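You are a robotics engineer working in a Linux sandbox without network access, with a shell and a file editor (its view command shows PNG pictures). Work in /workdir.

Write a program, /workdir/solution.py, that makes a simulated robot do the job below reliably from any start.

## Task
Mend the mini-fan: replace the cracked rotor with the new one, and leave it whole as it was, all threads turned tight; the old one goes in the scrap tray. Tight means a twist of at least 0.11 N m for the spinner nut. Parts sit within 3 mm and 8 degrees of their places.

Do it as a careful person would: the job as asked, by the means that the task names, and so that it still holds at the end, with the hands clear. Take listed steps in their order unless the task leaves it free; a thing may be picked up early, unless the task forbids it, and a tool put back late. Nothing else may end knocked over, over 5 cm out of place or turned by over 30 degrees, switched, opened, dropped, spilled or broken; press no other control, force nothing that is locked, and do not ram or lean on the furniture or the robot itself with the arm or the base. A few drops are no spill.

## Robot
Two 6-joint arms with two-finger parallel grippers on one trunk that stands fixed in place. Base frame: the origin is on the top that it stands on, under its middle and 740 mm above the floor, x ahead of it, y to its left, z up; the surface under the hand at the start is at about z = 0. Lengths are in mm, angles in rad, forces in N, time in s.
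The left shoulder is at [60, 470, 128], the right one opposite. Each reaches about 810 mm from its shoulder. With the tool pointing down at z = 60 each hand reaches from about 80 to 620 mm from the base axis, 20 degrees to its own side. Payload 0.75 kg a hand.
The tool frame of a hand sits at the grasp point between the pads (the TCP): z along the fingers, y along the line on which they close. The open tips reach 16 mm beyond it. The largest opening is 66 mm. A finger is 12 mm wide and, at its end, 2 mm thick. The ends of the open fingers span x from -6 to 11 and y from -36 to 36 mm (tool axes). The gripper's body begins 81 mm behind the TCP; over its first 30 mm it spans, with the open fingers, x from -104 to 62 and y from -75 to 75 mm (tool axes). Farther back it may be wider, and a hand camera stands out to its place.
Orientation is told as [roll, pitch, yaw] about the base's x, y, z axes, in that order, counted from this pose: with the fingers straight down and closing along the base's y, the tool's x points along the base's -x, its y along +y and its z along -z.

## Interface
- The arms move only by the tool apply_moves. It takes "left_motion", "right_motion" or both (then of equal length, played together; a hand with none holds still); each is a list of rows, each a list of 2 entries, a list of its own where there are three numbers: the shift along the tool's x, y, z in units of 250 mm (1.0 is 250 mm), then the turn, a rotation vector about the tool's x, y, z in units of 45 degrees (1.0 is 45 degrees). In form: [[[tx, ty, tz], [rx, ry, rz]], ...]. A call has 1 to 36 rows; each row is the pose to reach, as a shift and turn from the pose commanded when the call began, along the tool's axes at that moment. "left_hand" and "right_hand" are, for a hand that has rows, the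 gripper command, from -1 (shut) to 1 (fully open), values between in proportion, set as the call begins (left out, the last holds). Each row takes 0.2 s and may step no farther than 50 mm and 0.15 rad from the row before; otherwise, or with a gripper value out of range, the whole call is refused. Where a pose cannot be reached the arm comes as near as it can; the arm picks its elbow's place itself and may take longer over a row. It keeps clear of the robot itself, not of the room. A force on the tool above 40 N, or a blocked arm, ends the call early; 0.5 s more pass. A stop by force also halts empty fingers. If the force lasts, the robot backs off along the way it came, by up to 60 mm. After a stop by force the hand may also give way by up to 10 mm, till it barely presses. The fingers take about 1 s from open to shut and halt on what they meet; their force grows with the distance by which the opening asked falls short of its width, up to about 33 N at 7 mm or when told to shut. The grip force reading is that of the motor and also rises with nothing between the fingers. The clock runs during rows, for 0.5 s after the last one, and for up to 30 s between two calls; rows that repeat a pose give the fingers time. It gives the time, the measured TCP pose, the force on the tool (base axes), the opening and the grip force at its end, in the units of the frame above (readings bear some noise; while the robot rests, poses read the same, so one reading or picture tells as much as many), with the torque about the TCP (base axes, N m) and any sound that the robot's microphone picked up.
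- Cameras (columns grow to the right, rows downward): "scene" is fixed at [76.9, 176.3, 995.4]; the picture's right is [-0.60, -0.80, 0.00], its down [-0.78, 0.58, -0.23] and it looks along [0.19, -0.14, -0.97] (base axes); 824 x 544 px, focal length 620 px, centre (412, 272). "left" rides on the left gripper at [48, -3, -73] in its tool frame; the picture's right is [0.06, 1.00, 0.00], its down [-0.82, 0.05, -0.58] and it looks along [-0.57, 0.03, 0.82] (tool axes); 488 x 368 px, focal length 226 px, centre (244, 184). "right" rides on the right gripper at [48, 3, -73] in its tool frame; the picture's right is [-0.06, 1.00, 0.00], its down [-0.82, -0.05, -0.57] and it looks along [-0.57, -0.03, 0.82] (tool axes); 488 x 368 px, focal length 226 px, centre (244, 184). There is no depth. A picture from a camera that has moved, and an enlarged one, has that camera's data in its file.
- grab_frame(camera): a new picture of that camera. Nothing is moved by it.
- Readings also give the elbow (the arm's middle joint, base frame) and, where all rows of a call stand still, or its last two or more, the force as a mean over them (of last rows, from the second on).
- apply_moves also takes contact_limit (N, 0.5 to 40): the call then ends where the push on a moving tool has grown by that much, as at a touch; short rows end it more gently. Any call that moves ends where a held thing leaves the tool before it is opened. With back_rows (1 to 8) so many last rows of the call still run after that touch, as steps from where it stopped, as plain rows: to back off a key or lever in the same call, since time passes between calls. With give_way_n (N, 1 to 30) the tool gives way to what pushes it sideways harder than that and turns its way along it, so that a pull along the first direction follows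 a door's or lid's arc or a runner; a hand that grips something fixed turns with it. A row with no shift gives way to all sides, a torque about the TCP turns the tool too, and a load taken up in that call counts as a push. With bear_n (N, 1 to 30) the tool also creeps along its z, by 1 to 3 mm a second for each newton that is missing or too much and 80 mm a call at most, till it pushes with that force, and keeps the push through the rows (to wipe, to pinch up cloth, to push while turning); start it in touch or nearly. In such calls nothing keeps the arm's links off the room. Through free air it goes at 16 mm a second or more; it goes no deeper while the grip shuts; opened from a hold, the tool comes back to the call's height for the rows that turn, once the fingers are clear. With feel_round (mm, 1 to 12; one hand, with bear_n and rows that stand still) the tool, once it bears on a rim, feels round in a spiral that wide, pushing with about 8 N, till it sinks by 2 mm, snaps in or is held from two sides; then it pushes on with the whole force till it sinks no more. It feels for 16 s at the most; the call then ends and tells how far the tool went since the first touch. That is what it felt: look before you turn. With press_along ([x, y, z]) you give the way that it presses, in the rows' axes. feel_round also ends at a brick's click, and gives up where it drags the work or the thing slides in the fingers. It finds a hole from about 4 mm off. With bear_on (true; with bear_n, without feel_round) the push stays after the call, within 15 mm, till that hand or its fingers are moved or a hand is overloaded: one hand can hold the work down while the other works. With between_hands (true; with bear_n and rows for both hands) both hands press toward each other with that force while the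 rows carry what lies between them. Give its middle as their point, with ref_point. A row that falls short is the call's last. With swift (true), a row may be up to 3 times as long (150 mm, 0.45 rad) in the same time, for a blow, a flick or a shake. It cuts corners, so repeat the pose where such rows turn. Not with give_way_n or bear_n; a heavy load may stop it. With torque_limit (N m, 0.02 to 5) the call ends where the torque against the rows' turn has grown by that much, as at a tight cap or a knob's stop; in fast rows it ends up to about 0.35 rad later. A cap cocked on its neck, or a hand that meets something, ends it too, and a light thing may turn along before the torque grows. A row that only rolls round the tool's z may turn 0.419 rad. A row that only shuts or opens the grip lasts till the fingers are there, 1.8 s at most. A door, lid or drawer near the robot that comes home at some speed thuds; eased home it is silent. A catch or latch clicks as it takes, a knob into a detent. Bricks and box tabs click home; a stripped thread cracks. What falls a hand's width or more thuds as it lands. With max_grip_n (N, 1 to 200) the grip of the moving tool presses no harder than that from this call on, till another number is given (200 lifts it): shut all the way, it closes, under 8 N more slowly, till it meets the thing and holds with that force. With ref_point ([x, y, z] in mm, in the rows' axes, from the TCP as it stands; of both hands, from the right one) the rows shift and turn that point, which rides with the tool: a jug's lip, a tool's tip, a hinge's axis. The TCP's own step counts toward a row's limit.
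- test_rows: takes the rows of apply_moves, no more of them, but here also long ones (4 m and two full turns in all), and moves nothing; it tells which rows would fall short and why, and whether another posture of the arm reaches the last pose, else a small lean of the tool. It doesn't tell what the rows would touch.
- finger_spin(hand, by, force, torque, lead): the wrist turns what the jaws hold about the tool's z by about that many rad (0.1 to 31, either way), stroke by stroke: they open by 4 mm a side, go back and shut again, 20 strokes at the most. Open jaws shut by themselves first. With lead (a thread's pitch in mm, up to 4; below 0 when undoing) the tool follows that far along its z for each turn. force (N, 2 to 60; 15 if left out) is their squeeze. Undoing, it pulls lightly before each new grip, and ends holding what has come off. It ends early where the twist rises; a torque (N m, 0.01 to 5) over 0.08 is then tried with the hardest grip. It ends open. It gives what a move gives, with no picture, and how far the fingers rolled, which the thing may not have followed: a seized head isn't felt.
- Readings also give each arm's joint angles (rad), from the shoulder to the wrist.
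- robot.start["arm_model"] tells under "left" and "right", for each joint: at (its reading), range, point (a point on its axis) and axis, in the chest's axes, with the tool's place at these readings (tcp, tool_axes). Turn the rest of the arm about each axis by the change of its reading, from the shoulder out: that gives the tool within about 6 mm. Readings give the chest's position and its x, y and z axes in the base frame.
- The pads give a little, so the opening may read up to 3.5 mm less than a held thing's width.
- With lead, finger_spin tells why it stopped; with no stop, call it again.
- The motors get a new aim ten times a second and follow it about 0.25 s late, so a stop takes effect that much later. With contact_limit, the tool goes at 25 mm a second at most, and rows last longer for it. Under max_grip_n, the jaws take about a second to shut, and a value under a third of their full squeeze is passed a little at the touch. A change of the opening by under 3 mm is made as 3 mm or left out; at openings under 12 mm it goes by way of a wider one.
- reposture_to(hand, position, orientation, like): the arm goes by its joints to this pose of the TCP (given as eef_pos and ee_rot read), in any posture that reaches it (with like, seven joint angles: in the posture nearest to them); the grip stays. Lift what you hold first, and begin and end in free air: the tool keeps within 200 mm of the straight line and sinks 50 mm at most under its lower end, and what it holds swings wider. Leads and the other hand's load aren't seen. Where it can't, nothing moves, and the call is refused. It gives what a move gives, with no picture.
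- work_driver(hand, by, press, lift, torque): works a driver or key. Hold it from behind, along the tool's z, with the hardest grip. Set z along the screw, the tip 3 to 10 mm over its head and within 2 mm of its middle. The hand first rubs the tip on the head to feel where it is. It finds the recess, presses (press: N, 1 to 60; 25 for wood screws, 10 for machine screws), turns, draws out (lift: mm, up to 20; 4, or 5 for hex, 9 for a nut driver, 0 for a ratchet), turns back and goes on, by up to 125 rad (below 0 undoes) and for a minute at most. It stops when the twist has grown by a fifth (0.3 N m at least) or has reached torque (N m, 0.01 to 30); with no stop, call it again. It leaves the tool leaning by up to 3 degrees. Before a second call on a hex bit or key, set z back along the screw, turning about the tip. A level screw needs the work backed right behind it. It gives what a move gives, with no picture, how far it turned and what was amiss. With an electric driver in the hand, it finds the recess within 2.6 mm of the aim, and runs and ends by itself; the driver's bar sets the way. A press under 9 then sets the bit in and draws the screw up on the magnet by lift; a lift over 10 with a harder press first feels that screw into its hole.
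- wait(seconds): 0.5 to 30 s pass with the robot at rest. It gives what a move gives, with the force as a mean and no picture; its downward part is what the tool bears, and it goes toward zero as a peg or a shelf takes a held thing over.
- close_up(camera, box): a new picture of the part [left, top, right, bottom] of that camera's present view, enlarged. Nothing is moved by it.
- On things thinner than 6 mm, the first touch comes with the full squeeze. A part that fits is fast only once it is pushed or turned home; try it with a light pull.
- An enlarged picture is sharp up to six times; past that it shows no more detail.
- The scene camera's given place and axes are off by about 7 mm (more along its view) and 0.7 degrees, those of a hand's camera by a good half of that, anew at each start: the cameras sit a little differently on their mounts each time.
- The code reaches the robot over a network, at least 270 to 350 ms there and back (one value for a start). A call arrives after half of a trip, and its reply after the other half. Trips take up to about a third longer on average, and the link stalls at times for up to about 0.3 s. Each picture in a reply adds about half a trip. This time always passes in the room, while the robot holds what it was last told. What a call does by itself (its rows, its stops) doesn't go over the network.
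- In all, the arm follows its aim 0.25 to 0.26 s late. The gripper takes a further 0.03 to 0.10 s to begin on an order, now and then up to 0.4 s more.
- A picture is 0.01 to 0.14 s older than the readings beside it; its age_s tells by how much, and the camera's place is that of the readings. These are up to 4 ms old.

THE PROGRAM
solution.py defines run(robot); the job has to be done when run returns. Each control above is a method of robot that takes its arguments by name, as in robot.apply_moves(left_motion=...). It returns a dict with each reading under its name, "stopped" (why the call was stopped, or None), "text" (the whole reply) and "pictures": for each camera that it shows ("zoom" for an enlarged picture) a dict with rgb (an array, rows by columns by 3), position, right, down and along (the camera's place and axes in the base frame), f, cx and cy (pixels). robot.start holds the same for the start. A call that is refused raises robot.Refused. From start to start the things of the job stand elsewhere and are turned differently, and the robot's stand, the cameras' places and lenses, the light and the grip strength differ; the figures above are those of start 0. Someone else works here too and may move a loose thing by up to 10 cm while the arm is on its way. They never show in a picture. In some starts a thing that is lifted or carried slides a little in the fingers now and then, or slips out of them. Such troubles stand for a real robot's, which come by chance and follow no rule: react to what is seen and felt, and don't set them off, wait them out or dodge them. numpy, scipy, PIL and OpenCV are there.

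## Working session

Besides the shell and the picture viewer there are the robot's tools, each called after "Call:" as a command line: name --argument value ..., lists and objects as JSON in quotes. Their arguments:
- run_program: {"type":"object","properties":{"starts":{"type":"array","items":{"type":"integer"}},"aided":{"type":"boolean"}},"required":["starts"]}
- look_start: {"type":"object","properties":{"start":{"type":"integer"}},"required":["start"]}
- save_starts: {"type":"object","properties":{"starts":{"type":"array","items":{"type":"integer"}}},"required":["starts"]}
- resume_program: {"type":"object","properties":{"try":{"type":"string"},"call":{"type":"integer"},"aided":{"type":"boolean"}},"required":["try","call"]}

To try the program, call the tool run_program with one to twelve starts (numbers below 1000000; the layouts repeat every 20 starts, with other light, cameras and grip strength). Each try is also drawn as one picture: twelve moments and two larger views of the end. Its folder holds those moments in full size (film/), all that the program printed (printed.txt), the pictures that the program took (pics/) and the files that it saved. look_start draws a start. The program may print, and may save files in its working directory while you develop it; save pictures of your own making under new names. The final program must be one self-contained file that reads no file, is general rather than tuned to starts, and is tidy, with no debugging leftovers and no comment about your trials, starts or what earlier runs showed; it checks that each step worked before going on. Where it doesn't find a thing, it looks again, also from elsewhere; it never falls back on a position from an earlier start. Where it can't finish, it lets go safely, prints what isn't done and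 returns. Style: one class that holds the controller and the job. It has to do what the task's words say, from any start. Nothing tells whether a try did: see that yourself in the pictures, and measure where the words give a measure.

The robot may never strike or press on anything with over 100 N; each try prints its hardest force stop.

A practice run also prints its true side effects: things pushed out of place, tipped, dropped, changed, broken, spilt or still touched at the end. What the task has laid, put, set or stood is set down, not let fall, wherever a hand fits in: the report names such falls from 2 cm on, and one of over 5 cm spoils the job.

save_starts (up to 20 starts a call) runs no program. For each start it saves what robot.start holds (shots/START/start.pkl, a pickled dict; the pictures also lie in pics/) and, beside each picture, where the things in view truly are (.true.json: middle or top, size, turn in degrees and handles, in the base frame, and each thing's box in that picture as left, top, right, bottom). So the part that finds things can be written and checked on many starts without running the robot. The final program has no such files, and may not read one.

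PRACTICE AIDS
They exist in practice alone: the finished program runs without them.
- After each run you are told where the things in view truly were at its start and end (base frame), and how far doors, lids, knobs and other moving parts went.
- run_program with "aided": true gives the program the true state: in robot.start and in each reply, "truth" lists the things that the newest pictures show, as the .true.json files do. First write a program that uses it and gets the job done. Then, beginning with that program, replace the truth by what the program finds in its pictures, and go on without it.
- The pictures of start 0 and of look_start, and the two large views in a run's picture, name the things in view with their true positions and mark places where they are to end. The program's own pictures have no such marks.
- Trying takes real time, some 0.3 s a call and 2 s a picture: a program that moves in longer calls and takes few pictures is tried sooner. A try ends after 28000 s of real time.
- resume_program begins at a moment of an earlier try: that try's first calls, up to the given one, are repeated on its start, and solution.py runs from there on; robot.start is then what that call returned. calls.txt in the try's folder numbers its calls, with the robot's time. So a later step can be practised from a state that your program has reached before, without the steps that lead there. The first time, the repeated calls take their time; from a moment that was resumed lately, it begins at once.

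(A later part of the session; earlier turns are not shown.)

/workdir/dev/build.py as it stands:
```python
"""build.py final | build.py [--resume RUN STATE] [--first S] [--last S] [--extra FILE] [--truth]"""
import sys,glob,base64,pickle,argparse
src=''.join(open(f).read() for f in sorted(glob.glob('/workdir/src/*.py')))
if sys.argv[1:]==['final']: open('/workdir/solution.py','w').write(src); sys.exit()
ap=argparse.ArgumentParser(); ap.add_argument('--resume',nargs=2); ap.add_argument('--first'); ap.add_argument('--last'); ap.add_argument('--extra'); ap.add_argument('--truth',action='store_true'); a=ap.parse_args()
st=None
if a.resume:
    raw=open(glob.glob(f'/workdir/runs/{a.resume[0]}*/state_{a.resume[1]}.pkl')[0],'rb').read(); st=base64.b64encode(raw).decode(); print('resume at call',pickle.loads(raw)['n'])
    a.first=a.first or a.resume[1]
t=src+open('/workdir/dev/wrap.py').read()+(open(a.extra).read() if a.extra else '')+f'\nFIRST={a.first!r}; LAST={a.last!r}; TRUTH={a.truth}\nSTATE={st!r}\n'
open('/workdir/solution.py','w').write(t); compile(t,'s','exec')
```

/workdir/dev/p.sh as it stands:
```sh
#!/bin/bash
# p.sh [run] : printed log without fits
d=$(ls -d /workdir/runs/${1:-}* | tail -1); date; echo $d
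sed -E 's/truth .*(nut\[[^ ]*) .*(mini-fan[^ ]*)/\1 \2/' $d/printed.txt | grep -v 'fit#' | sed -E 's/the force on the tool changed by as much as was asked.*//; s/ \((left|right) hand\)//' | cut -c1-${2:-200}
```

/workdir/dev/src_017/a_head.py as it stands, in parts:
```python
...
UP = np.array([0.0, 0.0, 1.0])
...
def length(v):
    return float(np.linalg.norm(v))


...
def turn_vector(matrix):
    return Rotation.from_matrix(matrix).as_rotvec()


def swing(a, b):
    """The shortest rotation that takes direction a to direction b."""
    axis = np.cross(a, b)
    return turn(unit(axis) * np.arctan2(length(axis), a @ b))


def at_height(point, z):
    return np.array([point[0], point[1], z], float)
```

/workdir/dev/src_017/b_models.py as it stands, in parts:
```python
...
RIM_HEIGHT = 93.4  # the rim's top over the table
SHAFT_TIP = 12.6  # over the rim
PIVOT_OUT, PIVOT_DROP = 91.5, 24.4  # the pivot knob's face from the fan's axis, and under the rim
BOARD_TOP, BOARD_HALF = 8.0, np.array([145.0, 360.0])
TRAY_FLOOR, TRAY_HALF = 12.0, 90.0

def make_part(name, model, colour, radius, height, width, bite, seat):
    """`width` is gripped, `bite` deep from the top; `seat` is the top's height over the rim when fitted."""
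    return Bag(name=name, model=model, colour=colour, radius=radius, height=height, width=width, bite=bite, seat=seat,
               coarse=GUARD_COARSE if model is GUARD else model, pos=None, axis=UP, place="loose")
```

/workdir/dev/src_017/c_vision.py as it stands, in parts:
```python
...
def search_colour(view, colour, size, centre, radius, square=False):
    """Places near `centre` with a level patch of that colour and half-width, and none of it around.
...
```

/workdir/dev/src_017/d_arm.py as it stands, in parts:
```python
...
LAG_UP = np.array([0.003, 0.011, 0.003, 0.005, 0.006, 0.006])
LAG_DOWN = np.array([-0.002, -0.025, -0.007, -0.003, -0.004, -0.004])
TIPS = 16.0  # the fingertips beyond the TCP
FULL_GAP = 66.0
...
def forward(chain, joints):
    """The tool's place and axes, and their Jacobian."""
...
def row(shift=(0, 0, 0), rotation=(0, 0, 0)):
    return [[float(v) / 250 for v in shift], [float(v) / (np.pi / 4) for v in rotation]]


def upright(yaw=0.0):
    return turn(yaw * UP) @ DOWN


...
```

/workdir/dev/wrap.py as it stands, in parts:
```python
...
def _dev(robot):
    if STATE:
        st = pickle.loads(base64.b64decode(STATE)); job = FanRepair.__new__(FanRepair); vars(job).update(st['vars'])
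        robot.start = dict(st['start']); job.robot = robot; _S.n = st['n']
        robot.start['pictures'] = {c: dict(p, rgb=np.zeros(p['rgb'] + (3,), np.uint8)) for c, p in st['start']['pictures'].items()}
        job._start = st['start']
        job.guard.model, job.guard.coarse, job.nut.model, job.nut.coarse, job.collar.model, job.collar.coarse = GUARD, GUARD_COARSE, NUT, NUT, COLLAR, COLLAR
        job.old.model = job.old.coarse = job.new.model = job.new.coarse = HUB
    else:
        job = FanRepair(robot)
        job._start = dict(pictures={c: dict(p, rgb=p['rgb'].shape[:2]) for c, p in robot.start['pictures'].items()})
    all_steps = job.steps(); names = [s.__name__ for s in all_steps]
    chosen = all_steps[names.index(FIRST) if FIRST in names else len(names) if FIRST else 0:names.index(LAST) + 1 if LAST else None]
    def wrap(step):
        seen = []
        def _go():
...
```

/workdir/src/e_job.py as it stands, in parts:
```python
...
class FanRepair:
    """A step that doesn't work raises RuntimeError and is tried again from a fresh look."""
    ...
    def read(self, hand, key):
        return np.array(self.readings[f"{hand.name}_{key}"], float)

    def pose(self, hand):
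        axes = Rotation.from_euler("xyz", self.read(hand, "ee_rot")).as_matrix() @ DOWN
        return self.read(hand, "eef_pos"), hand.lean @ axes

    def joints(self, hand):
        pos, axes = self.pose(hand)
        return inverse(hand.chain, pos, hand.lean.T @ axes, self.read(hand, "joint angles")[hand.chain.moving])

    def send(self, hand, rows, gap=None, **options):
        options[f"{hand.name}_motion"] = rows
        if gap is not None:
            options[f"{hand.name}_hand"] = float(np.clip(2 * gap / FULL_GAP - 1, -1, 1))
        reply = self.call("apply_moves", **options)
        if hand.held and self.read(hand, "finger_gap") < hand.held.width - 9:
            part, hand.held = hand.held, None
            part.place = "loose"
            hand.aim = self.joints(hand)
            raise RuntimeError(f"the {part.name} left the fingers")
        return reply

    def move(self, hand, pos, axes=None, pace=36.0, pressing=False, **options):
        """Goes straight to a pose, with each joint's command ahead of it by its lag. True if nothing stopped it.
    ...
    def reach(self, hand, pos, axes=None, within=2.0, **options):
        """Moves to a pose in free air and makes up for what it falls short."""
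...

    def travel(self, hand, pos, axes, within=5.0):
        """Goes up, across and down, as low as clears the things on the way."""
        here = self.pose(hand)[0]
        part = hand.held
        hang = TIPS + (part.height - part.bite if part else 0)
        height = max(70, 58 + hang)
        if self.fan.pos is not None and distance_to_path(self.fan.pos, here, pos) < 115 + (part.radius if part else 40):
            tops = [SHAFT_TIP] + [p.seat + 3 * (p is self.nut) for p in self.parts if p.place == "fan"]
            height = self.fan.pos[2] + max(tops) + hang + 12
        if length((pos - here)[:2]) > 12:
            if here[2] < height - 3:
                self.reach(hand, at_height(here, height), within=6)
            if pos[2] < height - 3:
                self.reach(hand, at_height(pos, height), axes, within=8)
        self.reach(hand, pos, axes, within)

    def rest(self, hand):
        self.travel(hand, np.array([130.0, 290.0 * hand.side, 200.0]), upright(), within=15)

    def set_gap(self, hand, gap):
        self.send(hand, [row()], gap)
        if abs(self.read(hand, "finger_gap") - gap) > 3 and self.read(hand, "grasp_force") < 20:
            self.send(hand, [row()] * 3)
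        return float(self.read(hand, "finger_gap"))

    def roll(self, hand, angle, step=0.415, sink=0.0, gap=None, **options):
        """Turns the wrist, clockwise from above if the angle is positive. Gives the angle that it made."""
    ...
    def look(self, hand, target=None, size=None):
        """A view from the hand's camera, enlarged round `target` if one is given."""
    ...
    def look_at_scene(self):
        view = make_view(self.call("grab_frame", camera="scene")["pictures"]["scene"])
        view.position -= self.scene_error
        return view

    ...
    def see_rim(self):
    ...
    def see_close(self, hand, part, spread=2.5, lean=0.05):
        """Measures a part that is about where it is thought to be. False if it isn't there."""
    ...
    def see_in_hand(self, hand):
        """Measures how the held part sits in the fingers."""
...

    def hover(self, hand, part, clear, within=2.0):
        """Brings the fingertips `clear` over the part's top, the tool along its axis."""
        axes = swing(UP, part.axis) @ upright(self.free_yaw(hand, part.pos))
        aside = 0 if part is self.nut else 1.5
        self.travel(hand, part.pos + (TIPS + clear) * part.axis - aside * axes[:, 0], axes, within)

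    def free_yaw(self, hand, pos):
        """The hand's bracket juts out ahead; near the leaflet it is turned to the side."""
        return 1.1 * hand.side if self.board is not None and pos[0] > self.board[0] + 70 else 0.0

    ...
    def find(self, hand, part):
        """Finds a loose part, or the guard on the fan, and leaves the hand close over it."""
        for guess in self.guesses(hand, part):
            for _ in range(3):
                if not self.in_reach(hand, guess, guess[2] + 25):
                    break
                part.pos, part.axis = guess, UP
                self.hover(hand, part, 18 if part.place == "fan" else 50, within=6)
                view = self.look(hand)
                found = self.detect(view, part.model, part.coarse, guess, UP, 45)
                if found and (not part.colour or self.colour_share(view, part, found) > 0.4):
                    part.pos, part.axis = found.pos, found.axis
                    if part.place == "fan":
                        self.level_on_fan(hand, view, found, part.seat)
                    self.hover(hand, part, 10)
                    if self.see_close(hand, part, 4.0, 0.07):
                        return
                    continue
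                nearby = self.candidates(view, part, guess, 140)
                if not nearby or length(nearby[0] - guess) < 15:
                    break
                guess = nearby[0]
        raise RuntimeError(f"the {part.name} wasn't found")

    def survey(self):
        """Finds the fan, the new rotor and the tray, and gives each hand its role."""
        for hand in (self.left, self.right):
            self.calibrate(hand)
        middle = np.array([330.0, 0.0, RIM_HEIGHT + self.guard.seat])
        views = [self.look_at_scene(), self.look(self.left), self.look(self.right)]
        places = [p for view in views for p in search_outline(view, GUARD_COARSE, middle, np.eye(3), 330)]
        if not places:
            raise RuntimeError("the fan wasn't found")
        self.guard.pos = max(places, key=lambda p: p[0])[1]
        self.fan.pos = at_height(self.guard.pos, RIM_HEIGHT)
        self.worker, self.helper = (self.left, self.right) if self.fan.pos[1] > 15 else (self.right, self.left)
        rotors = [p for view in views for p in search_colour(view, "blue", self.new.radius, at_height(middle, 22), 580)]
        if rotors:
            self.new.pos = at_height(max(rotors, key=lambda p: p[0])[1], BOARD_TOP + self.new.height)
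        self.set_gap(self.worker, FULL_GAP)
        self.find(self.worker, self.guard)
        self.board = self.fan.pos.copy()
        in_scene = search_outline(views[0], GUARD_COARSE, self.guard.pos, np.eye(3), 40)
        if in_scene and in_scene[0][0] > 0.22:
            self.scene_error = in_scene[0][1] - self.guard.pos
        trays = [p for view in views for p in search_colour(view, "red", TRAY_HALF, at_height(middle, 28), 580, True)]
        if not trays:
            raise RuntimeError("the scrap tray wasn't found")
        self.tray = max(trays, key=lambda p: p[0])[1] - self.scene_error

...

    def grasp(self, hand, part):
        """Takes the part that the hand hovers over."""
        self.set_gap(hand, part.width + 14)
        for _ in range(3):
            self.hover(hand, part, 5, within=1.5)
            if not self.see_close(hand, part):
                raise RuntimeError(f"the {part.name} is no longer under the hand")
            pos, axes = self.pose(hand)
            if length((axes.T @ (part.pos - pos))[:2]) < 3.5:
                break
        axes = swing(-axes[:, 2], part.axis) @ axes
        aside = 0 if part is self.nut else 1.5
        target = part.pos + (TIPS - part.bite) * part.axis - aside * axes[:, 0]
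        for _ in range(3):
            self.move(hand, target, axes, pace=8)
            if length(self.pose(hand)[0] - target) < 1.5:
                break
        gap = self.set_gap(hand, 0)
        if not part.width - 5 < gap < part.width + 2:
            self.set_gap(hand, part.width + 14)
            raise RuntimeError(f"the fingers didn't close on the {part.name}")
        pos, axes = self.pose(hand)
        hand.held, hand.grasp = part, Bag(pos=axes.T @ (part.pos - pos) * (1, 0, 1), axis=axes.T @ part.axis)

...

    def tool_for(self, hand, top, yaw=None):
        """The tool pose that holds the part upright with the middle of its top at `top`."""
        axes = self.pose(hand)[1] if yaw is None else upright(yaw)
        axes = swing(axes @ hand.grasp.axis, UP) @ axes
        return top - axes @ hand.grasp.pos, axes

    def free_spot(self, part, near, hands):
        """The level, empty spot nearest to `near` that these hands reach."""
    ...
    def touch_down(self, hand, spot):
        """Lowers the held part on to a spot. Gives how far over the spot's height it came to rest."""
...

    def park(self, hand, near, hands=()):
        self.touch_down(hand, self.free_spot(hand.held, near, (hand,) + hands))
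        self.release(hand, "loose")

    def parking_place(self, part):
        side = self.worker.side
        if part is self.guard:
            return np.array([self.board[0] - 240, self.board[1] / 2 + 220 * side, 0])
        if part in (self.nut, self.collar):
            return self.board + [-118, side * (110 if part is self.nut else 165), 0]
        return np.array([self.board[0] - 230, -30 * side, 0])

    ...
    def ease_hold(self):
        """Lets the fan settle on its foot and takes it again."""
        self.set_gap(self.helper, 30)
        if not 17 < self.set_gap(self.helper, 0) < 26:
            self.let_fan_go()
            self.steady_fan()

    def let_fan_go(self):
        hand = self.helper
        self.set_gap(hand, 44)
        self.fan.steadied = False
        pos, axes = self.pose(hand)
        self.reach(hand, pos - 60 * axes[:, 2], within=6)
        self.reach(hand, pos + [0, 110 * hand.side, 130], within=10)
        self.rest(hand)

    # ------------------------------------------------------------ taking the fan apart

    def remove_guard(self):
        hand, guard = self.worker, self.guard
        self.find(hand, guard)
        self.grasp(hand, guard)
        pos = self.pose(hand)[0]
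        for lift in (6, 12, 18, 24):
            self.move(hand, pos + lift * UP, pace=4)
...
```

```bash
cd /workdir
python3 - <<'E'
p='src/e_job.py'; s=open(p).read()
def rep(a,b):
    global s
    assert s.count(a)==1,(s.count(a),a)
    s=s.replace(a,b)
def cut(a,b,new):
    global s
    i=s.index(a); j=s.index(b,i) if b else len(s); s=s[:i]+new+s[j:]

rep('''            part, hand.held = hand.held, None
            part.place = "loose"
            hand.aim = self.joints(hand)
''','''            part, hand.held = hand.held, None
            if part.place == "hand":
                part.pos, part.axis, part.place = self.pose(hand)[0], UP, "loose"
            hand.aim = self.joints(hand)
''')
rep('''    def travel(self, hand, pos, axes, within=5.0):
        """Goes up, across and down, as low as clears the things on the way."""
''','''    def settle(self, hand):
        """Puts the command where the joints have no wish to creep."""
        (origin, frame, _), hand.aim = forward(hand.chain, hand.aim), self.joints(hand) + (LAG_UP + LAG_DOWN) / 2
        pos, axes, _ = forward(hand.chain, hand.aim)
        self.send(hand, [row(frame.T @ (pos - origin), turn_vector(frame.T @ axes))])

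    def travel(self, hand, pos, axes, within=5.0, gap=None):
        """Goes up, across and down, as low as clears the things on the way."""
''')
rep('''                self.reach(hand, at_height(pos, height), axes, within=8)
        self.reach(hand, pos, axes, within)
''','''                self.reach(hand, at_height(pos, height), axes, within=9, gap=gap)
        self.reach(hand, pos, axes, within, gap=gap)
''')
cut("    def hover(self","    def free_yaw",'''    def grip_pose(self, hand, part, bite):
        """The tool pose along the part's axis with the fingertips `bite` below its top."""
        axes = swing(UP, part.axis) @ upright(self.free_yaw(hand, part.pos))
        aside = 0 if part is self.nut else 1.5
        return part.pos + (TIPS - bite) * part.axis - aside * axes[:, 0], axes

''')
rep('''                self.hover(hand, part, 18 if part.place == "fan" else 50, within=6)
''','''                self.travel(hand, *self.grip_pose(hand, part, -18 if part.place == "fan" else -50), 9, FULL_GAP)
''')
rep('''                    self.hover(hand, part, 10)
''','''                    self.travel(hand, *self.grip_pose(hand, part, -8), 4, part.width + 16)
''')
rep('''        self.set_gap(self.worker, FULL_GAP)
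        self.find(self.worker, self.guard)
''','''        self.find(self.worker, self.guard)
''')
cut("    def grasp(self","    def tool_for",'''    def straddle(self, hand, part, bite):
        """Puts the open fingers round a part that has just been measured under them."""
        pos, axes = self.grip_pose(hand, part, bite)
        for _ in range(4):
            self.move(hand, pos, axes, pace=10)
            miss = length(self.pose(hand)[0] - pos)
            if miss < 1.7:
                break
        if miss > 5:
            raise RuntimeError(f"the fingers don't get round the {part.name}")

    def shut_on(self, hand, part):
        if not part.width - 5 < self.set_gap(hand, 0) < part.width + 2:
            raise RuntimeError(f"the fingers didn't close on the {part.name}")
        pos, axes = self.pose(hand)
        hand.held, hand.grasp = part, Bag(pos=axes.T @ (part.pos - pos) * (1, 0, 1), axis=axes.T @ part.axis)

    def grasp(self, hand, part):
        self.straddle(hand, part, part.bite)
        self.shut_on(hand, part)

    def take(self, hand, part):
        """Picks up a loose part, unless the hand has it already."""
        if hand.held is not part:
            self.find(hand, part)
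            self.grasp(hand, part)
            part.place = "hand"

    def held_top(self, hand):
        pos, axes = self.pose(hand)
        return pos + axes @ hand.grasp.pos

    def release(self, hand, place):
        part, hand.held = hand.held, None
        part.pos, part.axis, part.place = self.held_top(hand), UP, place
        self.move(hand, self.pose(hand)[0], gap=part.width + 12)
        pos, axes = self.pose(hand)
        self.reach(hand, pos - (part.bite + 20) * axes[:, 2], within=9)

''')
rep('''    def park(self, hand, near, hands=()):
        self.touch_down(hand, self.free_spot(hand.held, near, (hand,) + hands))
        self.release(hand, "loose")
''','''    def park(self, hand, part, *other_hands):
        self.take(hand, part)
        if self.touch_down(hand, self.free_spot(part, self.parking_place(part), (hand,) + other_hands)) < -12:
            raise RuntimeError(f"the {part.name} didn't touch down")
        self.release(hand, "loose")
''')
cut("    # ------------------------------------------------------------ taking the fan apart",None,'''    # ------------------------------------------------------------ work at the shaft

    def measure_on_fan(self, part, over):
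        """Looks at the fan and at a part on it. Gives how far over its seat that is; `over` is what is expected."""
        self.see_rim()
        part.pos, part.axis = self.fan.pos + (part.seat + over) * UP, UP
        if not self.see_close(self.worker, part, 3.0, 0.02):
            raise RuntimeError(f"the {part.name} isn't on the shaft")
        return part.pos[2] - self.fan.pos[2] - part.seat

    def over_shaft(self, part, over=0.0):
        top = max(part.seat + over, SHAFT_TIP)
        self.travel(self.worker, self.fan.pos + (top + TIPS + 12) * UP, upright(), 9, part.width + 14)
        return self.measure_on_fan(part, over)

    def stroke_range(self):
        """The wrist's angles between which the worker's bracket keeps clear of the helper."""
        hand = self.worker
        x_axis = self.pose(hand)[1][:, 0]
        ahead = self.joints(hand)[5] - np.arctan2(-x_axis[1], -x_axis[0])
        ahead = (ahead + np.pi) % (2 * np.pi) - np.pi
        low, high = sorted((ahead - 0.5 * hand.side, ahead + 2.6 * hand.side))
        return max(low, hand.chain.limits[5, 0] + 0.08), min(high, hand.chain.limits[5, 1] - 0.08)

    def wind_to(self, angle, **options):
        return self.roll(self.worker, self.joints(self.worker)[5] - angle, **options)

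    def wind_back(self, way):
        """Lets the nut go and turns the wrist back for a stroke: `way` is 1 for tightening and -1 for undoing."""
        self.worker.held = None
        self.wind_to(self.stroke_range()[way > 0], gap=self.nut.width + 9)

    def stroke(self, way, **options):
        """Takes the nut afresh and turns it as far as the wrist goes. Gives the mm that it has gone along its thread."""
        self.wind_back(way)
        self.worker.held = self.nut
        return abs(self.wind_to(self.stroke_range()[way < 0], gap=0, **options)) * PITCH / (2 * np.pi)

    def face_nut(self, over, bite):
        """Measures the nut, and sets the open fingers round it for the next strokes."""
        hand, nut = self.worker, self.nut
        hand.held = None
        self.wind_to(np.mean(self.stroke_range()) - 0.8 * hand.side, gap=nut.width + 12)
        over = self.measure_on_fan(nut, over)
        self.straddle(hand, nut, bite)
        self.settle(hand)
        return over

    def line_up(self, entry):
        """Holds the part on the fan's axis, just over the height `entry` of its top at which it meets the fan."""
        hand = self.worker
        self.travel(hand, *self.tool_for(hand, self.fan.pos + (entry + 12) * UP, 0.0))
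        self.see_in_hand(hand)
        self.see_rim()
        for clear in (5, 4, 3, 3):
            self.move(hand, *self.tool_for(hand, self.fan.pos + (entry + clear) * UP), pace=4)
            if length((self.held_top(hand) - self.fan.pos)[:2]) < 0.9:
                break

    def held_height(self):
        return self.held_top(self.worker)[2] - self.fan.pos[2]

    def press_to(self, height, **options):
        """Lowers the held part along the fan's axis toward that height of its top. Gives the height it gets to."""
        hand = self.worker
        self.move(hand, *self.tool_for(hand, self.fan.pos + height * UP), pace=5, pressing=True, **options)
        return self.held_height()

    def enter_shaft(self, depth):
        """Gets the held part's hole over the shaft's tip, and `depth` down on it."""
        hand, part = self.worker, self.worker.held
        entry = SHAFT_TIP + part.height
        self.line_up(entry)
        if self.press_to(entry - depth) > entry - 2.5:
            self.send(hand, [row()] * 2, bear_n=8, feel_round=4)
            hand.aim = self.joints(hand) + np.where(forward(hand.chain, hand.aim)[2][2] < 0, LAG_UP, LAG_DOWN)
        if self.held_height() > entry - 2.5:
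            raise RuntimeError(f"the {part.name} didn't go on to the shaft")

    # ------------------------------------------------------------ taking the fan apart

    def remove_guard(self):
        hand, guard = self.worker, self.guard
        if guard.place == "fan":
            self.find(hand, guard)
            self.grasp(hand, guard)
            pos = self.pose(hand)[0]
            for lift in (6, 11, 16, 21):
                self.move(hand, pos + lift * UP, pace=4)
                if "pop" in str(self.readings.get("heard")):
                    break
            self.ease_hold()
            self.see_rim()
            self.see_in_hand(hand)
            if self.held_height() < guard.seat + 2.5:
                raise RuntimeError("the guard didn't come off")
            guard.place = "hand"
        self.park(hand, guard)

    def remove_nut(self):
        hand, nut = self.worker, self.nut
        if nut.place == "fan":
            over = self.over_shaft(nut, nut.over)
            for goal in (THREAD / 2, THREAD + 0.6):
                if over > goal - 0.4 and goal < THREAD:
                    continue
                nut.over = over = self.face_nut(over, 9)
                while over < goal:
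                    over += self.stroke(-1, step=0.2) if over < 0.3 else self.stroke(-1, torque_limit=0.25)
                    nut.over = min(over, THREAD)
                    if self.readings["stopped"]:
                        break
            nut.pos = self.fan.pos + (nut.seat + nut.over) * UP
            self.shut_on(hand, nut)
            pos = self.pose(hand)[0]
            self.move(hand, pos + 6 * UP, pace=4)
            if self.measure_on_fan(nut, nut.over + 5) < THREAD + 2:
                self.move(hand, pos, pace=4)
                raise RuntimeError("the nut is still on its thread")
            nut.place = "hand"
            self.reach(hand, pos + 22 * UP, pace=8, within=6)
            self.wind_to(np.mean(self.stroke_range()) - 0.8 * hand.side)
        self.park(hand, nut)

    def lift_off(self, part):
        hand = self.worker
        if part.place == "fan":
            self.over_shaft(part)
            self.grasp(hand, part)
            self.reach(hand, self.pose(hand)[0] + (SHAFT_TIP - part.seat + part.height + 14) * UP, pace=10, within=6)
            part.place = "hand"

    def remove_collar(self):
        self.lift_off(self.collar)
        self.park(self.worker, self.collar)

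    def remove_old_rotor(self):
        self.lift_off(self.old)
        if self.worker is self.right:
            self.scrap_old_rotor()
        else:
            self.park(self.left, self.old, self.right)

    def pass_new_rotor(self):
        """Brings the new rotor to where the right hand reaches it."""
        if self.worker is self.right:
            self.rest(self.right)
            self.park(self.left, self.new, self.right)
            self.rest(self.left)

    def see_tray(self, view):
        found = search_colour(view, "red", TRAY_HALF, self.tray, 140, True)
        if found and found[0][0] > 0.3:
            self.tray = found[0][1]
            return True
        return False

    def scrap_old_rotor(self):
        hand, rotor = self.right, self.old
        if rotor.place == "tray":
            return
        self.take(hand, rotor)
        self.travel(hand, at_height(self.tray, 130), upright())
        if not self.see_tray(self.look(hand)) and not self.see_tray(self.look_at_scene()):
            raise RuntimeError("the scrap tray isn't in sight")
        if not -12 < self.touch_down(hand, at_height(self.tray, TRAY_FLOOR)) < 10:
            raise RuntimeError("the cracked rotor didn't come down on the tray's floor")
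        self.release(hand, "tray")

    # ------------------------------------------------------------ putting it together

    def slide_on(self, part):
        hand = self.worker
        if part.place != "fan":
            self.take(hand, part)
            self.enter_shaft(7)
            if self.held_height() > part.seat + 1:
                self.press_to(part.seat - 2)
            self.release(hand, "fan")
        if abs(self.over_shaft(part)) > 1.2:
            self.grasp(hand, part)
            self.press_to(part.seat - 4)
            self.release(hand, "fan")
            if abs(self.over_shaft(part)) > 1.2:
                raise RuntimeError(f"the {part.name} isn't seated")

    def fit_new_rotor(self):
        self.slide_on(self.new)

    def fit_collar(self):
        self.slide_on(self.collar)

    def fit_nut(self):
        """Starts the nut on its thread and runs it down."""
        hand, nut = self.worker, self.nut
        if nut.place != "fan":
            self.take(hand, nut)
            self.enter_shaft(SHAFT_TIP + nut.height - nut.seat - THREAD + 2.5)
            nut.place, nut.over = "fan", THREAD
            self.wind_to(self.stroke_range()[0], step=0.2, torque_limit=0.25)
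            self.move(hand, self.pose(hand)[0])
        else:
            self.over_shaft(nut, nut.over)
        for _ in range(5):
            nut.over = self.face_nut(nut.over, 14)
            if nut.over < 0.7:
                return
            goal = max(nut.over - 1.0, 0.5) if nut.over > THREAD - 0.7 else 0.5
            while nut.over > goal:
                nut.over -= self.stroke(1, torque_limit=0.12)
                if self.readings["stopped"]:
                    break
        raise RuntimeError("the nut doesn't run down its thread")

    def twist(self):
        """The torque with which the worker holds against the nut."""
        self.send(self.worker, [row()] * 3)
        return self.read(self.worker, "moment")[2]

    def tighten_nut(self):
        hand, nut = self.worker, self.nut
        if self.pose(hand)[0][2] > nut.pos[2] + TIPS - 8:
            self.face_nut(self.over_shaft(nut), 14)
        for _ in range(4):
            self.stroke(1, step=0.12, torque_limit=0.13)
            if self.readings["stopped"]:
                break
        self.wind_back(1)
        self.shut_on(hand, nut)
        for _ in range(24):
            self.roll(hand, 0.04)
            if self.read(hand, "moment")[2] > TIGHT and self.twist() > TIGHT:
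                break
        twist = self.twist()
        self.settle(hand)
        self.release(hand, "fan")
        self.wind_to(np.mean(self.stroke_range()) - 0.8 * hand.side)
        if twist < 0.8 * TIGHT or self.measure_on_fan(nut, 0) > 0.8:
            raise RuntimeError("the nut isn't tight")

    def fit_guard(self):
        hand, guard = self.worker, self.guard
        if guard.place == "fan":
            self.find(hand, guard)
            self.grasp(hand, guard)
        else:
            self.take(hand, guard)
            self.line_up(guard.height)
        for force in (14, 22, 30):
            self.press_to(guard.seat - force, contact_limit=force)
            if "click" in str(self.readings.get("heard")):
                break
        self.release(hand, "fan")
        rim = self.fan.pos.copy()
        if not self.see_close(hand, guard) or guard.pos[2] - rim[2] > guard.seat + 1.2:
            raise RuntimeError("the guard isn't home")

    def clear_hands(self):
        self.rest(self.worker)
        if self.fan.steadied:
            self.let_fan_go()
        self.rest(self.right)

    # ------------------------------------------------------------ the job

    def steps(self):
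        return [self.survey, self.pass_new_rotor, self.steady_fan, self.remove_guard, self.remove_nut,
                self.remove_collar, self.remove_old_rotor, self.fit_new_rotor, self.fit_collar, self.fit_nut,
                self.tighten_nut, self.fit_guard, self.clear_hands, self.scrap_old_rotor, self.clear_hands]

    def run(self):
        for step in self.steps():
            step()


def run(robot):
    FanRepair(robot).run()
''')
open(p,'w').write(s)
p='src/b_models.py'; s=open(p).read()
rep('''SHAFT_TIP = 12.6  # over the rim
''','''SHAFT_TIP = 12.6  # over the rim
THREAD, PITCH = 5.8, 1.0  # how far over its seat the nut comes free, and its travel in a turn
TIGHT = 0.27  # N m at the wrist: the 0.11 that is asked for, the wrist's own friction and a margin
''')
rep('pos=None, axis=UP, place="loose")','pos=None, axis=UP, over=0.0, place="loose")')
open(p,'w').write(s)
E
sed -i 's/job.old.model = job.old.coarse = job.new.model = job.new.coarse = HUB/job.old.model = job.old.coarse = job.new.model = job.new.coarse = HUB\n        for p in job.parts: vars(p).setdefault("over", 0.0)/' dev/wrap.py
python3 dev/build.py --resume 018 x1 --first fit_nut --truth
```

```text
resume at call 268
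```

Call:
resume_program --try "018_start0" --call 268 --aided true

```text
start 0: the program ran to its end; ended at 598 s after 71 calls; force stops 0; side effects: fan body is still touched; picture: runs/025_start0/film.png
truly, at the start (base frame, mm): new rotor middle [308.0, 278.0, 20.0], turned 173.0 degrees; brass collar middle [355.0, 90.0, 92.0], turned -90.0 degrees; spinner nut middle [355.0, 90.0, 104.0], turned -90.0 degrees; fan guard middle [355.0, 90.0, 110.0], turned -90.0 degrees; cracked rotor middle [358.0, 90.0, 76.0], turned -90.0 degrees; scrap tray top [355.0, -175.0, 12.0], turned -90.0 degrees; mini-fan middle [355.0, 90.0, 57.0], turned -90.0 degrees; scrap tray middle [355.0, -175.0, 22.0], turned -90.0 degrees; brown project board middle [355.0, 80.0, 11.0], turned -90.0 degrees; leaflet middle [615.0, 80.0, 133.0], turned -90.0 degrees
truly, at the end (base frame, mm): new rotor middle [354.0, 86.0, 76.0], turned 172.0 degrees; brass collar middle [355.0, 89.0, 92.0], turned -91.0 degrees; spinner nut middle [355.0, 89.0, 104.0], turned -157.0 degrees; fan guard middle [113.0, 259.0, 21.0], turned -90.0 degrees; cracked rotor middle [127.0, -32.0, 12.0], turned -93.0 degrees; scrap tray top [356.0, -174.0, 12.0], turned -90.0 degrees; mini-fan middle [355.0, 89.0, 57.0], turned -90.0 degrees; brown project board middle [356.0, 81.0, 11.0], turned -90.0 degrees; scrap tray middle [356.0, -174.0, 22.0], turned -90.0 degrees; leaflet middle [615.0, 80.0, 133.0], turned -90.0 degrees
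357.5  90.1 113.4] e=[ 1.  -0.3  2.6] q6=0.92 F=[ 0.3 -0.4  2.2] Mz=-0.04 gap=42.0   
322 l move<straddle<face_nut p=[357.8  89.6 111.9] e=[ 1.3 -0.8  1.1] q6=0.92 F=[ 0.3 -1.3  1.8] Mz=0.02 gap=42.0   
323 l move<straddle<face_nut p=[357.2  90.2 109.8] e=[ 0.7 -0.2 -1. ] q6=0.92 F=[ 0.1 -1.9  2.8] Mz=0.02 gap=42.0   
324 l settle<face_nut<fit_nut p=[356.8  90.6 109.7] q6=0.92 F=[-2.3  2.7  0. ] Mz=-0.04 gap=42.0   
==== tighten_nut from call 324 t=574.8
325 l roll<wind_to<wind_back p=[357.1  90.2 110. ] q6=2.97 F=[-0.9  1.2 -0.3] Mz=-0.03 gap=39.0   
326 l roll<wind_to<stroke p=[356.1  89.9 110.5] q6=1.26 F=[-1.7  0.9  0.1] Mz=-0.14 gap=28.1 {'torque_limit': 0.13} stopped in row 17 (left hand): the torque grew by the amount asked; the commanded pose is now the measured one 
327 l roll<wind_to<wind_back p=[356.4  89.9 110.3] q6=2.97 F=[ 0.5 -0.1  0.5] Mz=0.02 gap=39.1   
328 l set_gap<shut_on<tighten_nut p=[356.8  90.4 110.4] q6=2.98 F=[ 1.  -1.5  1.1] Mz=-0.06 gap=28.9   
329 l roll<tighten_nut p=[356.7  90.4 110.4] q6=2.96 F=[-1.5  1.8 -0.2] Mz=0.21 gap=28.9   
330 l roll<tighten_nut p=[356.7  90.4 110.4] q6=2.93 F=[ 1.2 -1.4  1.3] Mz=0.22 gap=28.9   
331 l roll<tighten_nut p=[356.7  90.4 110.3] q6=2.89 F=[ 1.1 -0.3  1.9] Mz=0.23 gap=28.9   
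332 l roll<tighten_nut p=[356.7  90.4 110.4] q6=2.85 F=[-1.8  1.8 -0.3] Mz=0.23 gap=28.9   
333 l roll<tighten_nut p=[356.7  90.4 110.4] q6=2.81 F=[ 0.1 -0.5  0.8] Mz=0.32 gap=28.9   
334 l twist<tighten_nut p=[356.7  90.4 110.3] q6=2.81 F=[ 1.2 -1.2  1.8] Mz=0.29 gap=28.9   
335 l twist<tighten_nut p=[356.8  90.4 110.3] q6=2.80 F=[ 0.5 -1.3  0.3] Mz=0.21 gap=28.9   
336 l settle<tighten_nut p=[356.7  90.4 110.3] q6=2.80 F=[-0.9  0.6 -0.7] Mz=0.27 gap=28.9   
337 l move<release<tighten_nut p=[356.7  90.4 109.9] e=[ 0.   0.  -0.4] q6=2.79 F=[ 2.3 -3.1  0.8] Mz=0.0 gap=41.8   
338 l move<reach<release p=[356.   90.8 135.5] e=[-0.9  0.2 -3.9] q6=2.78 F=[ 0.4  0.5 -2.9] Mz=0.0 gap=41.8   
339 l roll<wind_to<tighten_nut p=[355.8  90.4 137.6] q6=0.90 F=[-0.7  0.8 -2.9] Mz=0.0 gap=41.8   
!!!!  the nut isn't tight @ tighten_nut:1087
Traceback (most recent call last):
  File "solution.py", line 1204, in _dev
    job.run()
    ~~~~~~~^^
  File "solution.py", line 1121, in run
    step()
    ~~~~^^
  File "solution.py", line 1198, in _go
    try: return step()
                ~~~~^^
  File "solution.py", line 1087, in tighten_nut
    raise RuntimeError("the nut isn't tight")
RuntimeError: the nut isn't tight
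calls 339 t 598.0
```

```bash
cd /workdir && dev/p.sh
```

```text
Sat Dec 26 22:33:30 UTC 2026
/workdir/runs/025_start0
==== fit_nut from call 268 t=470.2
269 l move<reach<travel p=[356.3  91.6 136.1] e=[-0.3  1.4  0.2] q6=0.92 F=[-0.5 -0.4 -2.8] Mz=0.01 gap=28.9   
     nut[356,90,126]y-155t3 mini-fan[353,90,57]y-90t0
     nut[356,90,126]y-155t3 mini-fan[353,90,57]y-90t0
272 l move<line_up<enter_shaft p=[355.9  92.6 130.5] e=[ 2.1 -0.6  0.3] q6=0.90 F=[ 3.  -6.4  1.4] Mz=0.01 gap=28.9   
273 l move<line_up<enter_shaft p=[354.1  94.6 129.3] e=[0.3 1.4 0.1] q6=0.90 F=[ 4.  -5.1  1. ] Mz=0.02 gap=28.9   
274 l move<line_up<enter_shaft p=[353.8  94.8 127.8] e=[ 0.   1.6 -0.4] q6=0.91 F=[-3.   5.5 -2.3] Mz=-0.02 gap=28.9   
275 l move<line_up<enter_shaft p=[354.7  93.2 128.5] e=[0.9 0.  0.3] q6=0.91 F=[-2.3  3.8 -1.4] Mz=-0.02 gap=28.9   
276 l move<press_to<enter_shaft p=[354.2  92.1 120.5] e=[ 0.4 -1.1  2. ] q6=0.91 F=[-0.5 -1.7  7.8] Mz=0.0 gap=28.9   
277 l roll<wind_to<fit_nut p=[354.2  92.1 120.3] q6=0.41 F=[-1.3 -0.2  5.8] Mz=0.06 gap=28.9 {'torque_limit': 0.25}  
278 l move<fit_nut p=[354.2  92.1 120.3] e=[0. 0. 0.] q6=0.41 F=[-0.9  1.8  3.9] Mz=0.02 gap=28.9   
279 l roll<wind_to<face_nut p=[354.4  91.2 118.1] q6=0.87 F=[-1.6  1.2  0.2] Mz=0.01 gap=42.0   
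     nut[354,89,110]y177t0 mini-fan[354,89,57]y-89t0
     nut[354,89,110]y177t0 mini-fan[354,89,57]y-89t0
282 l move<straddle<face_nut p=[356.3  93.3 115.7] e=[ 1.4  2.1 -0.2] q6=0.93 F=[-3.4  5.1 -1.7] Mz=0.0 gap=42.0   
283 l move<straddle<face_nut p=[355.1  90.2 115.5] e=[ 0.2 -1.  -0.4] q6=0.92 F=[-1.9  1.6 -0.3] Mz=-0.02 gap=42.0   
284 l settle<face_nut<fit_nut p=[355.   90.2 115.6] q6=0.92 F=[-1.1  0.9 -1.6] Mz=0.03 gap=42.0   
285 l roll<wind_to<wind_back p=[354.8  90.3 116. ] q6=2.97 F=[-1.   0.2  0.4] Mz=0.01 gap=39.0   
286 l roll<wind_to<stroke p=[355.7  90.7 116. ] q6=0.44 F=[-0.6  2.7  1.7] Mz=0.05 gap=28.9 {'torque_limit': 0.12}  
287 l roll<wind_to<wind_back p=[355.4  90.6 116.2] q6=2.95 F=[-0.7  0.  -0.6] Mz=0.03 gap=38.8   
288 l roll<wind_to<stroke p=[355.9  90.8 116.2] q6=0.44 F=[-0.2  2.1  0.3] Mz=0.04 gap=28.9 {'torque_limit': 0.12}  
289 l roll<wind_to<wind_back p=[355.4  90.4 116.5] q6=2.95 F=[ 1.1 -0.7  0.6] Mz=0.01 gap=38.8   
290 l roll<wind_to<stroke p=[355.9  90.9 116.5] q6=0.44 F=[-0.9  2.1  0.4] Mz=0.02 gap=28.9 {'torque_limit': 0.12}  
291 l roll<wind_to<face_nut p=[355.7  90.8 116.9] q6=0.87 F=[-1.9  2.6 -0.4] Mz=-0.07 gap=41.8   
     nut[354,89,109]y103t0 mini-fan[354,89,57]y-90t0
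     nut[354,89,109]y103t0 mini-fan[354,89,57]y-90t0
294 l move<straddle<face_nut p=[356.5  90.6 113.7] e=[ 0.7 -0.3 -1.1] q6=0.92 F=[-3.2  4.7 -0.7] Mz=-0.02 gap=41.8   
295 l settle<face_nut<fit_nut p=[356.5  90.7 115. ] q6=0.93 F=[ 0.2  0.3 -0.1] Mz=-0.01 gap=41.8   
296 l roll<wind_to<wind_back p=[357.   90.5 115.3] q6=2.96 F=[ 0.1  0.1 -0.7] Mz=0.03 gap=38.8   
297 l roll<wind_to<stroke p=[356.6  90.5 115.5] q6=0.44 F=[-0.5  1.3  1.1] Mz=0.05 gap=28.9 {'torque_limit': 0.12}  
298 l roll<wind_to<wind_back p=[356.7  90.5 115.5] q6=2.95 F=[ 1.2 -0.6 -0.2] Mz=-0.04 gap=38.8   
299 l roll<wind_to<stroke p=[356.6  90.7 115.4] q6=0.44 F=[-2.2  2.5  1.2] Mz=0.03 gap=28.9 {'torque_limit': 0.12}  
300 l roll<wind_to<wind_back p=[356.6  90.7 115.8] q6=2.95 F=[ 1.9 -1.8  0. ] Mz=-0.02 gap=38.8   
301 l roll<wind_to<stroke p=[356.6  90.9 115.9] q6=0.44 F=[ 0.4  3.5 -0.8] Mz=0.02 gap=28.9 {'torque_limit': 0.12}  
302 l roll<wind_to<wind_back p=[356.4  90.5 116.5] q6=2.95 F=[-0.9  0.1  0.2] Mz=-0.02 gap=38.8   
303 l roll<wind_to<stroke p=[356.5  90.5 116.4] q6=0.44 F=[ 0.6 -0.2 -0.3] Mz=0.02 gap=28.9 {'torque_limit': 0.12}  
304 l roll<wind_to<wind_back p=[356.8  90.3 116.6] q6=2.95 F=[ 1.3 -2.7  1.1] Mz=0.0 gap=38.8   
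305 l roll<wind_to<stroke p=[356.4  90.5 116.6] q6=0.43 F=[-1.2  1.3 -0.7] Mz=0.03 gap=28.9 {'torque_limit': 0.12}  
306 l roll<wind_to<wind_back p=[356.6  90.1 116.7] q6=2.94 F=[ 0.7 -1.7  0.8] Mz=0.0 gap=39.0   
307 l roll<wind_to<stroke p=[356.4  90.5 116.7] q6=0.45 F=[-1.7  2.6 -0.2] Mz=0.01 gap=28.9 {'torque_limit': 0.12}  
308 l roll<wind_to<wind_back p=[357.   90.2 116.9] q6=2.95 F=[ 2.7 -2.   1.1] Mz=0.0 gap=39.0   
309 l roll<wind_to<stroke p=[356.5  90.7 116.7] q6=0.44 F=[0.  0.7 0.6] Mz=0.04 gap=28.9 {'torque_limit': 0.12}  
310 l roll<wind_to<wind_back p=[356.7  90.2 116.6] q6=2.95 F=[ 1.4 -1.   1.2] Mz=0.0 gap=39.0   
311 l roll<wind_to<stroke p=[356.7  90.5 116.5] q6=0.44 F=[-0.3  0.7  1. ] Mz=0.04 gap=28.9 {'torque_limit': 0.12}  
312 l roll<wind_to<wind_back p=[356.2  90.7 116.8] q6=2.95 F=[-0.3  1.  -1. ] Mz=0.01 gap=39.0   
313 l roll<wind_to<stroke p=[356.4  90.5 116.7] q6=0.43 F=[ 1.1 -0.1 -1. ] Mz=0.03 gap=28.9 {'torque_limit': 0.12}  
314 l roll<wind_to<wind_back p=[357.   89.9 116.4] q6=2.96 F=[ 2.3 -1.8 -0.2] Mz=0.03 gap=39.0   
315 l roll<wind_to<stroke p=[356.1  90.7 116.6] q6=0.43 F=[-0.6  0.8 -0.4] Mz=0.04 gap=28.9 {'torque_limit': 0.12}  
316 l roll<wind_to<wind_back p=[356.2  90.5 116.8] q6=2.96 F=[0.2 0.1 0.2] Mz=-0.02 gap=39.0   
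317 l roll<wind_to<stroke p=[356.6  90.5 116.3] q6=0.44 F=[ 1.5 -0.9  0.7] Mz=0.01 gap=28.9 {'torque_limit': 0.12}  
318 l roll<wind_to<face_nut p=[356.8  90.3 116.3] q6=0.87 F=[-1.   1.4 -1.2] Mz=0.03 gap=42.0   
     nut[355,89,105]y-48t0 mini-fan[355,89,57]y-90t0
     nut[355,89,105]y-48t0 mini-fan[355,89,57]y-90t0
321 l move<straddle<face_nut p=[357.5  90.1 113.4] e=[ 1.  -0.3  2.6] q6=0.92 F=[ 0.3 -0.4  2.2] Mz=-0.04 gap=42.0   
322 l move<straddle<face_nut p=[357.8  89.6 111.9] e=[ 1.3 -0.8  1.1] q6=0.92 F=[ 0.3 -1.3  1.8] Mz=0.02 gap=42.0   
323 l move<straddle<face_nut p=[357.2  90.2 109.8] e=[ 0.7 -0.2 -1. ] q6=0.92 F=[ 0.1 -1.9  2.8] Mz=0.02 gap=42.0   
324 l settle<face_nut<fit_nut p=[356.8  90.6 109.7] q6=0.92 F=[-2.3  2.7  0. ] Mz=-0.04 gap=42.0   
==== tighten_nut from call 324 t=574.8
325 l roll<wind_to<wind_back p=[357.1  90.2 110. ] q6=2.97 F=[-0.9  1.2 -0.3] Mz=-0.03 gap=39.0   
326 l roll<wind_to<stroke p=[356.1  89.9 110.5] q6=1.26 F=[-1.7  0.9  0.1] Mz=-0.14 gap=28.1 {'torque_limit': 0.13} stopped in row 17: the torque grew by the amount asked; the commanded pose is now th
327 l roll<wind_to<wind_back p=[356.4  89.9 110.3] q6=2.97 F=[ 0.5 -0.1  0.5] Mz=0.02 gap=39.1   
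328 l set_gap<shut_on<tighten_nut p=[356.8  90.4 110.4] q6=2.98 F=[ 1.  -1.5  1.1] Mz=-0.06 gap=28.9   
329 l roll<tighten_nut p=[356.7  90.4 110.4] q6=2.96 F=[-1.5  1.8 -0.2] Mz=0.21 gap=28.9   
330 l roll<tighten_nut p=[356.7  90.4 110.4] q6=2.93 F=[ 1.2 -1.4  1.3] Mz=0.22 gap=28.9   
331 l roll<tighten_nut p=[356.7  90.4 110.3] q6=2.89 F=[ 1.1 -0.3  1.9] Mz=0.23 gap=28.9   
332 l roll<tighten_nut p=[356.7  90.4 110.4] q6=2.85 F=[-1.8  1.8 -0.3] Mz=0.23 gap=28.9   
333 l roll<tighten_nut p=[356.7  90.4 110.4] q6=2.81 F=[ 0.1 -0.5  0.8] Mz=0.32 gap=28.9   
334 l twist<tighten_nut p=[356.7  90.4 110.3] q6=2.81 F=[ 1.2 -1.2  1.8] Mz=0.29 gap=28.9   
335 l twist<tighten_nut p=[356.8  90.4 110.3] q6=2.80 F=[ 0.5 -1.3  0.3] Mz=0.21 gap=28.9   
336 l settle<tighten_nut p=[356.7  90.4 110.3] q6=2.80 F=[-0.9  0.6 -0.7] Mz=0.27 gap=28.9   
337 l move<release<tighten_nut p=[356.7  90.4 109.9] e=[ 0.   0.  -0.4] q6=2.79 F=[ 2.3 -3.1  0.8] Mz=0.0 gap=41.8   
338 l move<reach<release p=[356.   90.8 135.5] e=[-0.9  0.2 -3.9] q6=2.78 F=[ 0.4  0.5 -2.9] Mz=0.0 gap=41.8   
339 l roll<wind_to<tighten_nut p=[355.8  90.4 137.6] q6=0.90 F=[-0.7  0.8 -2.9] Mz=0.0 gap=41.8   
!!!!  the nut isn't tight @ tighten_nut:1087
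Traceback (most recent call last):
  File "solution.py", line 1204, in _dev
    job.run()
    ~~~~~~~^^
  File "solution.py", line 1121, in run
    step()
    ~~~~^^
  File "solution.py", line 1198, in _go
    try: return step()
                ~~~~^^
  File "solution.py", line 1087, in tighten_nut
    raise RuntimeError("the nut isn't tight")
RuntimeError: the nut isn't tight
calls 339 t 598.0
```

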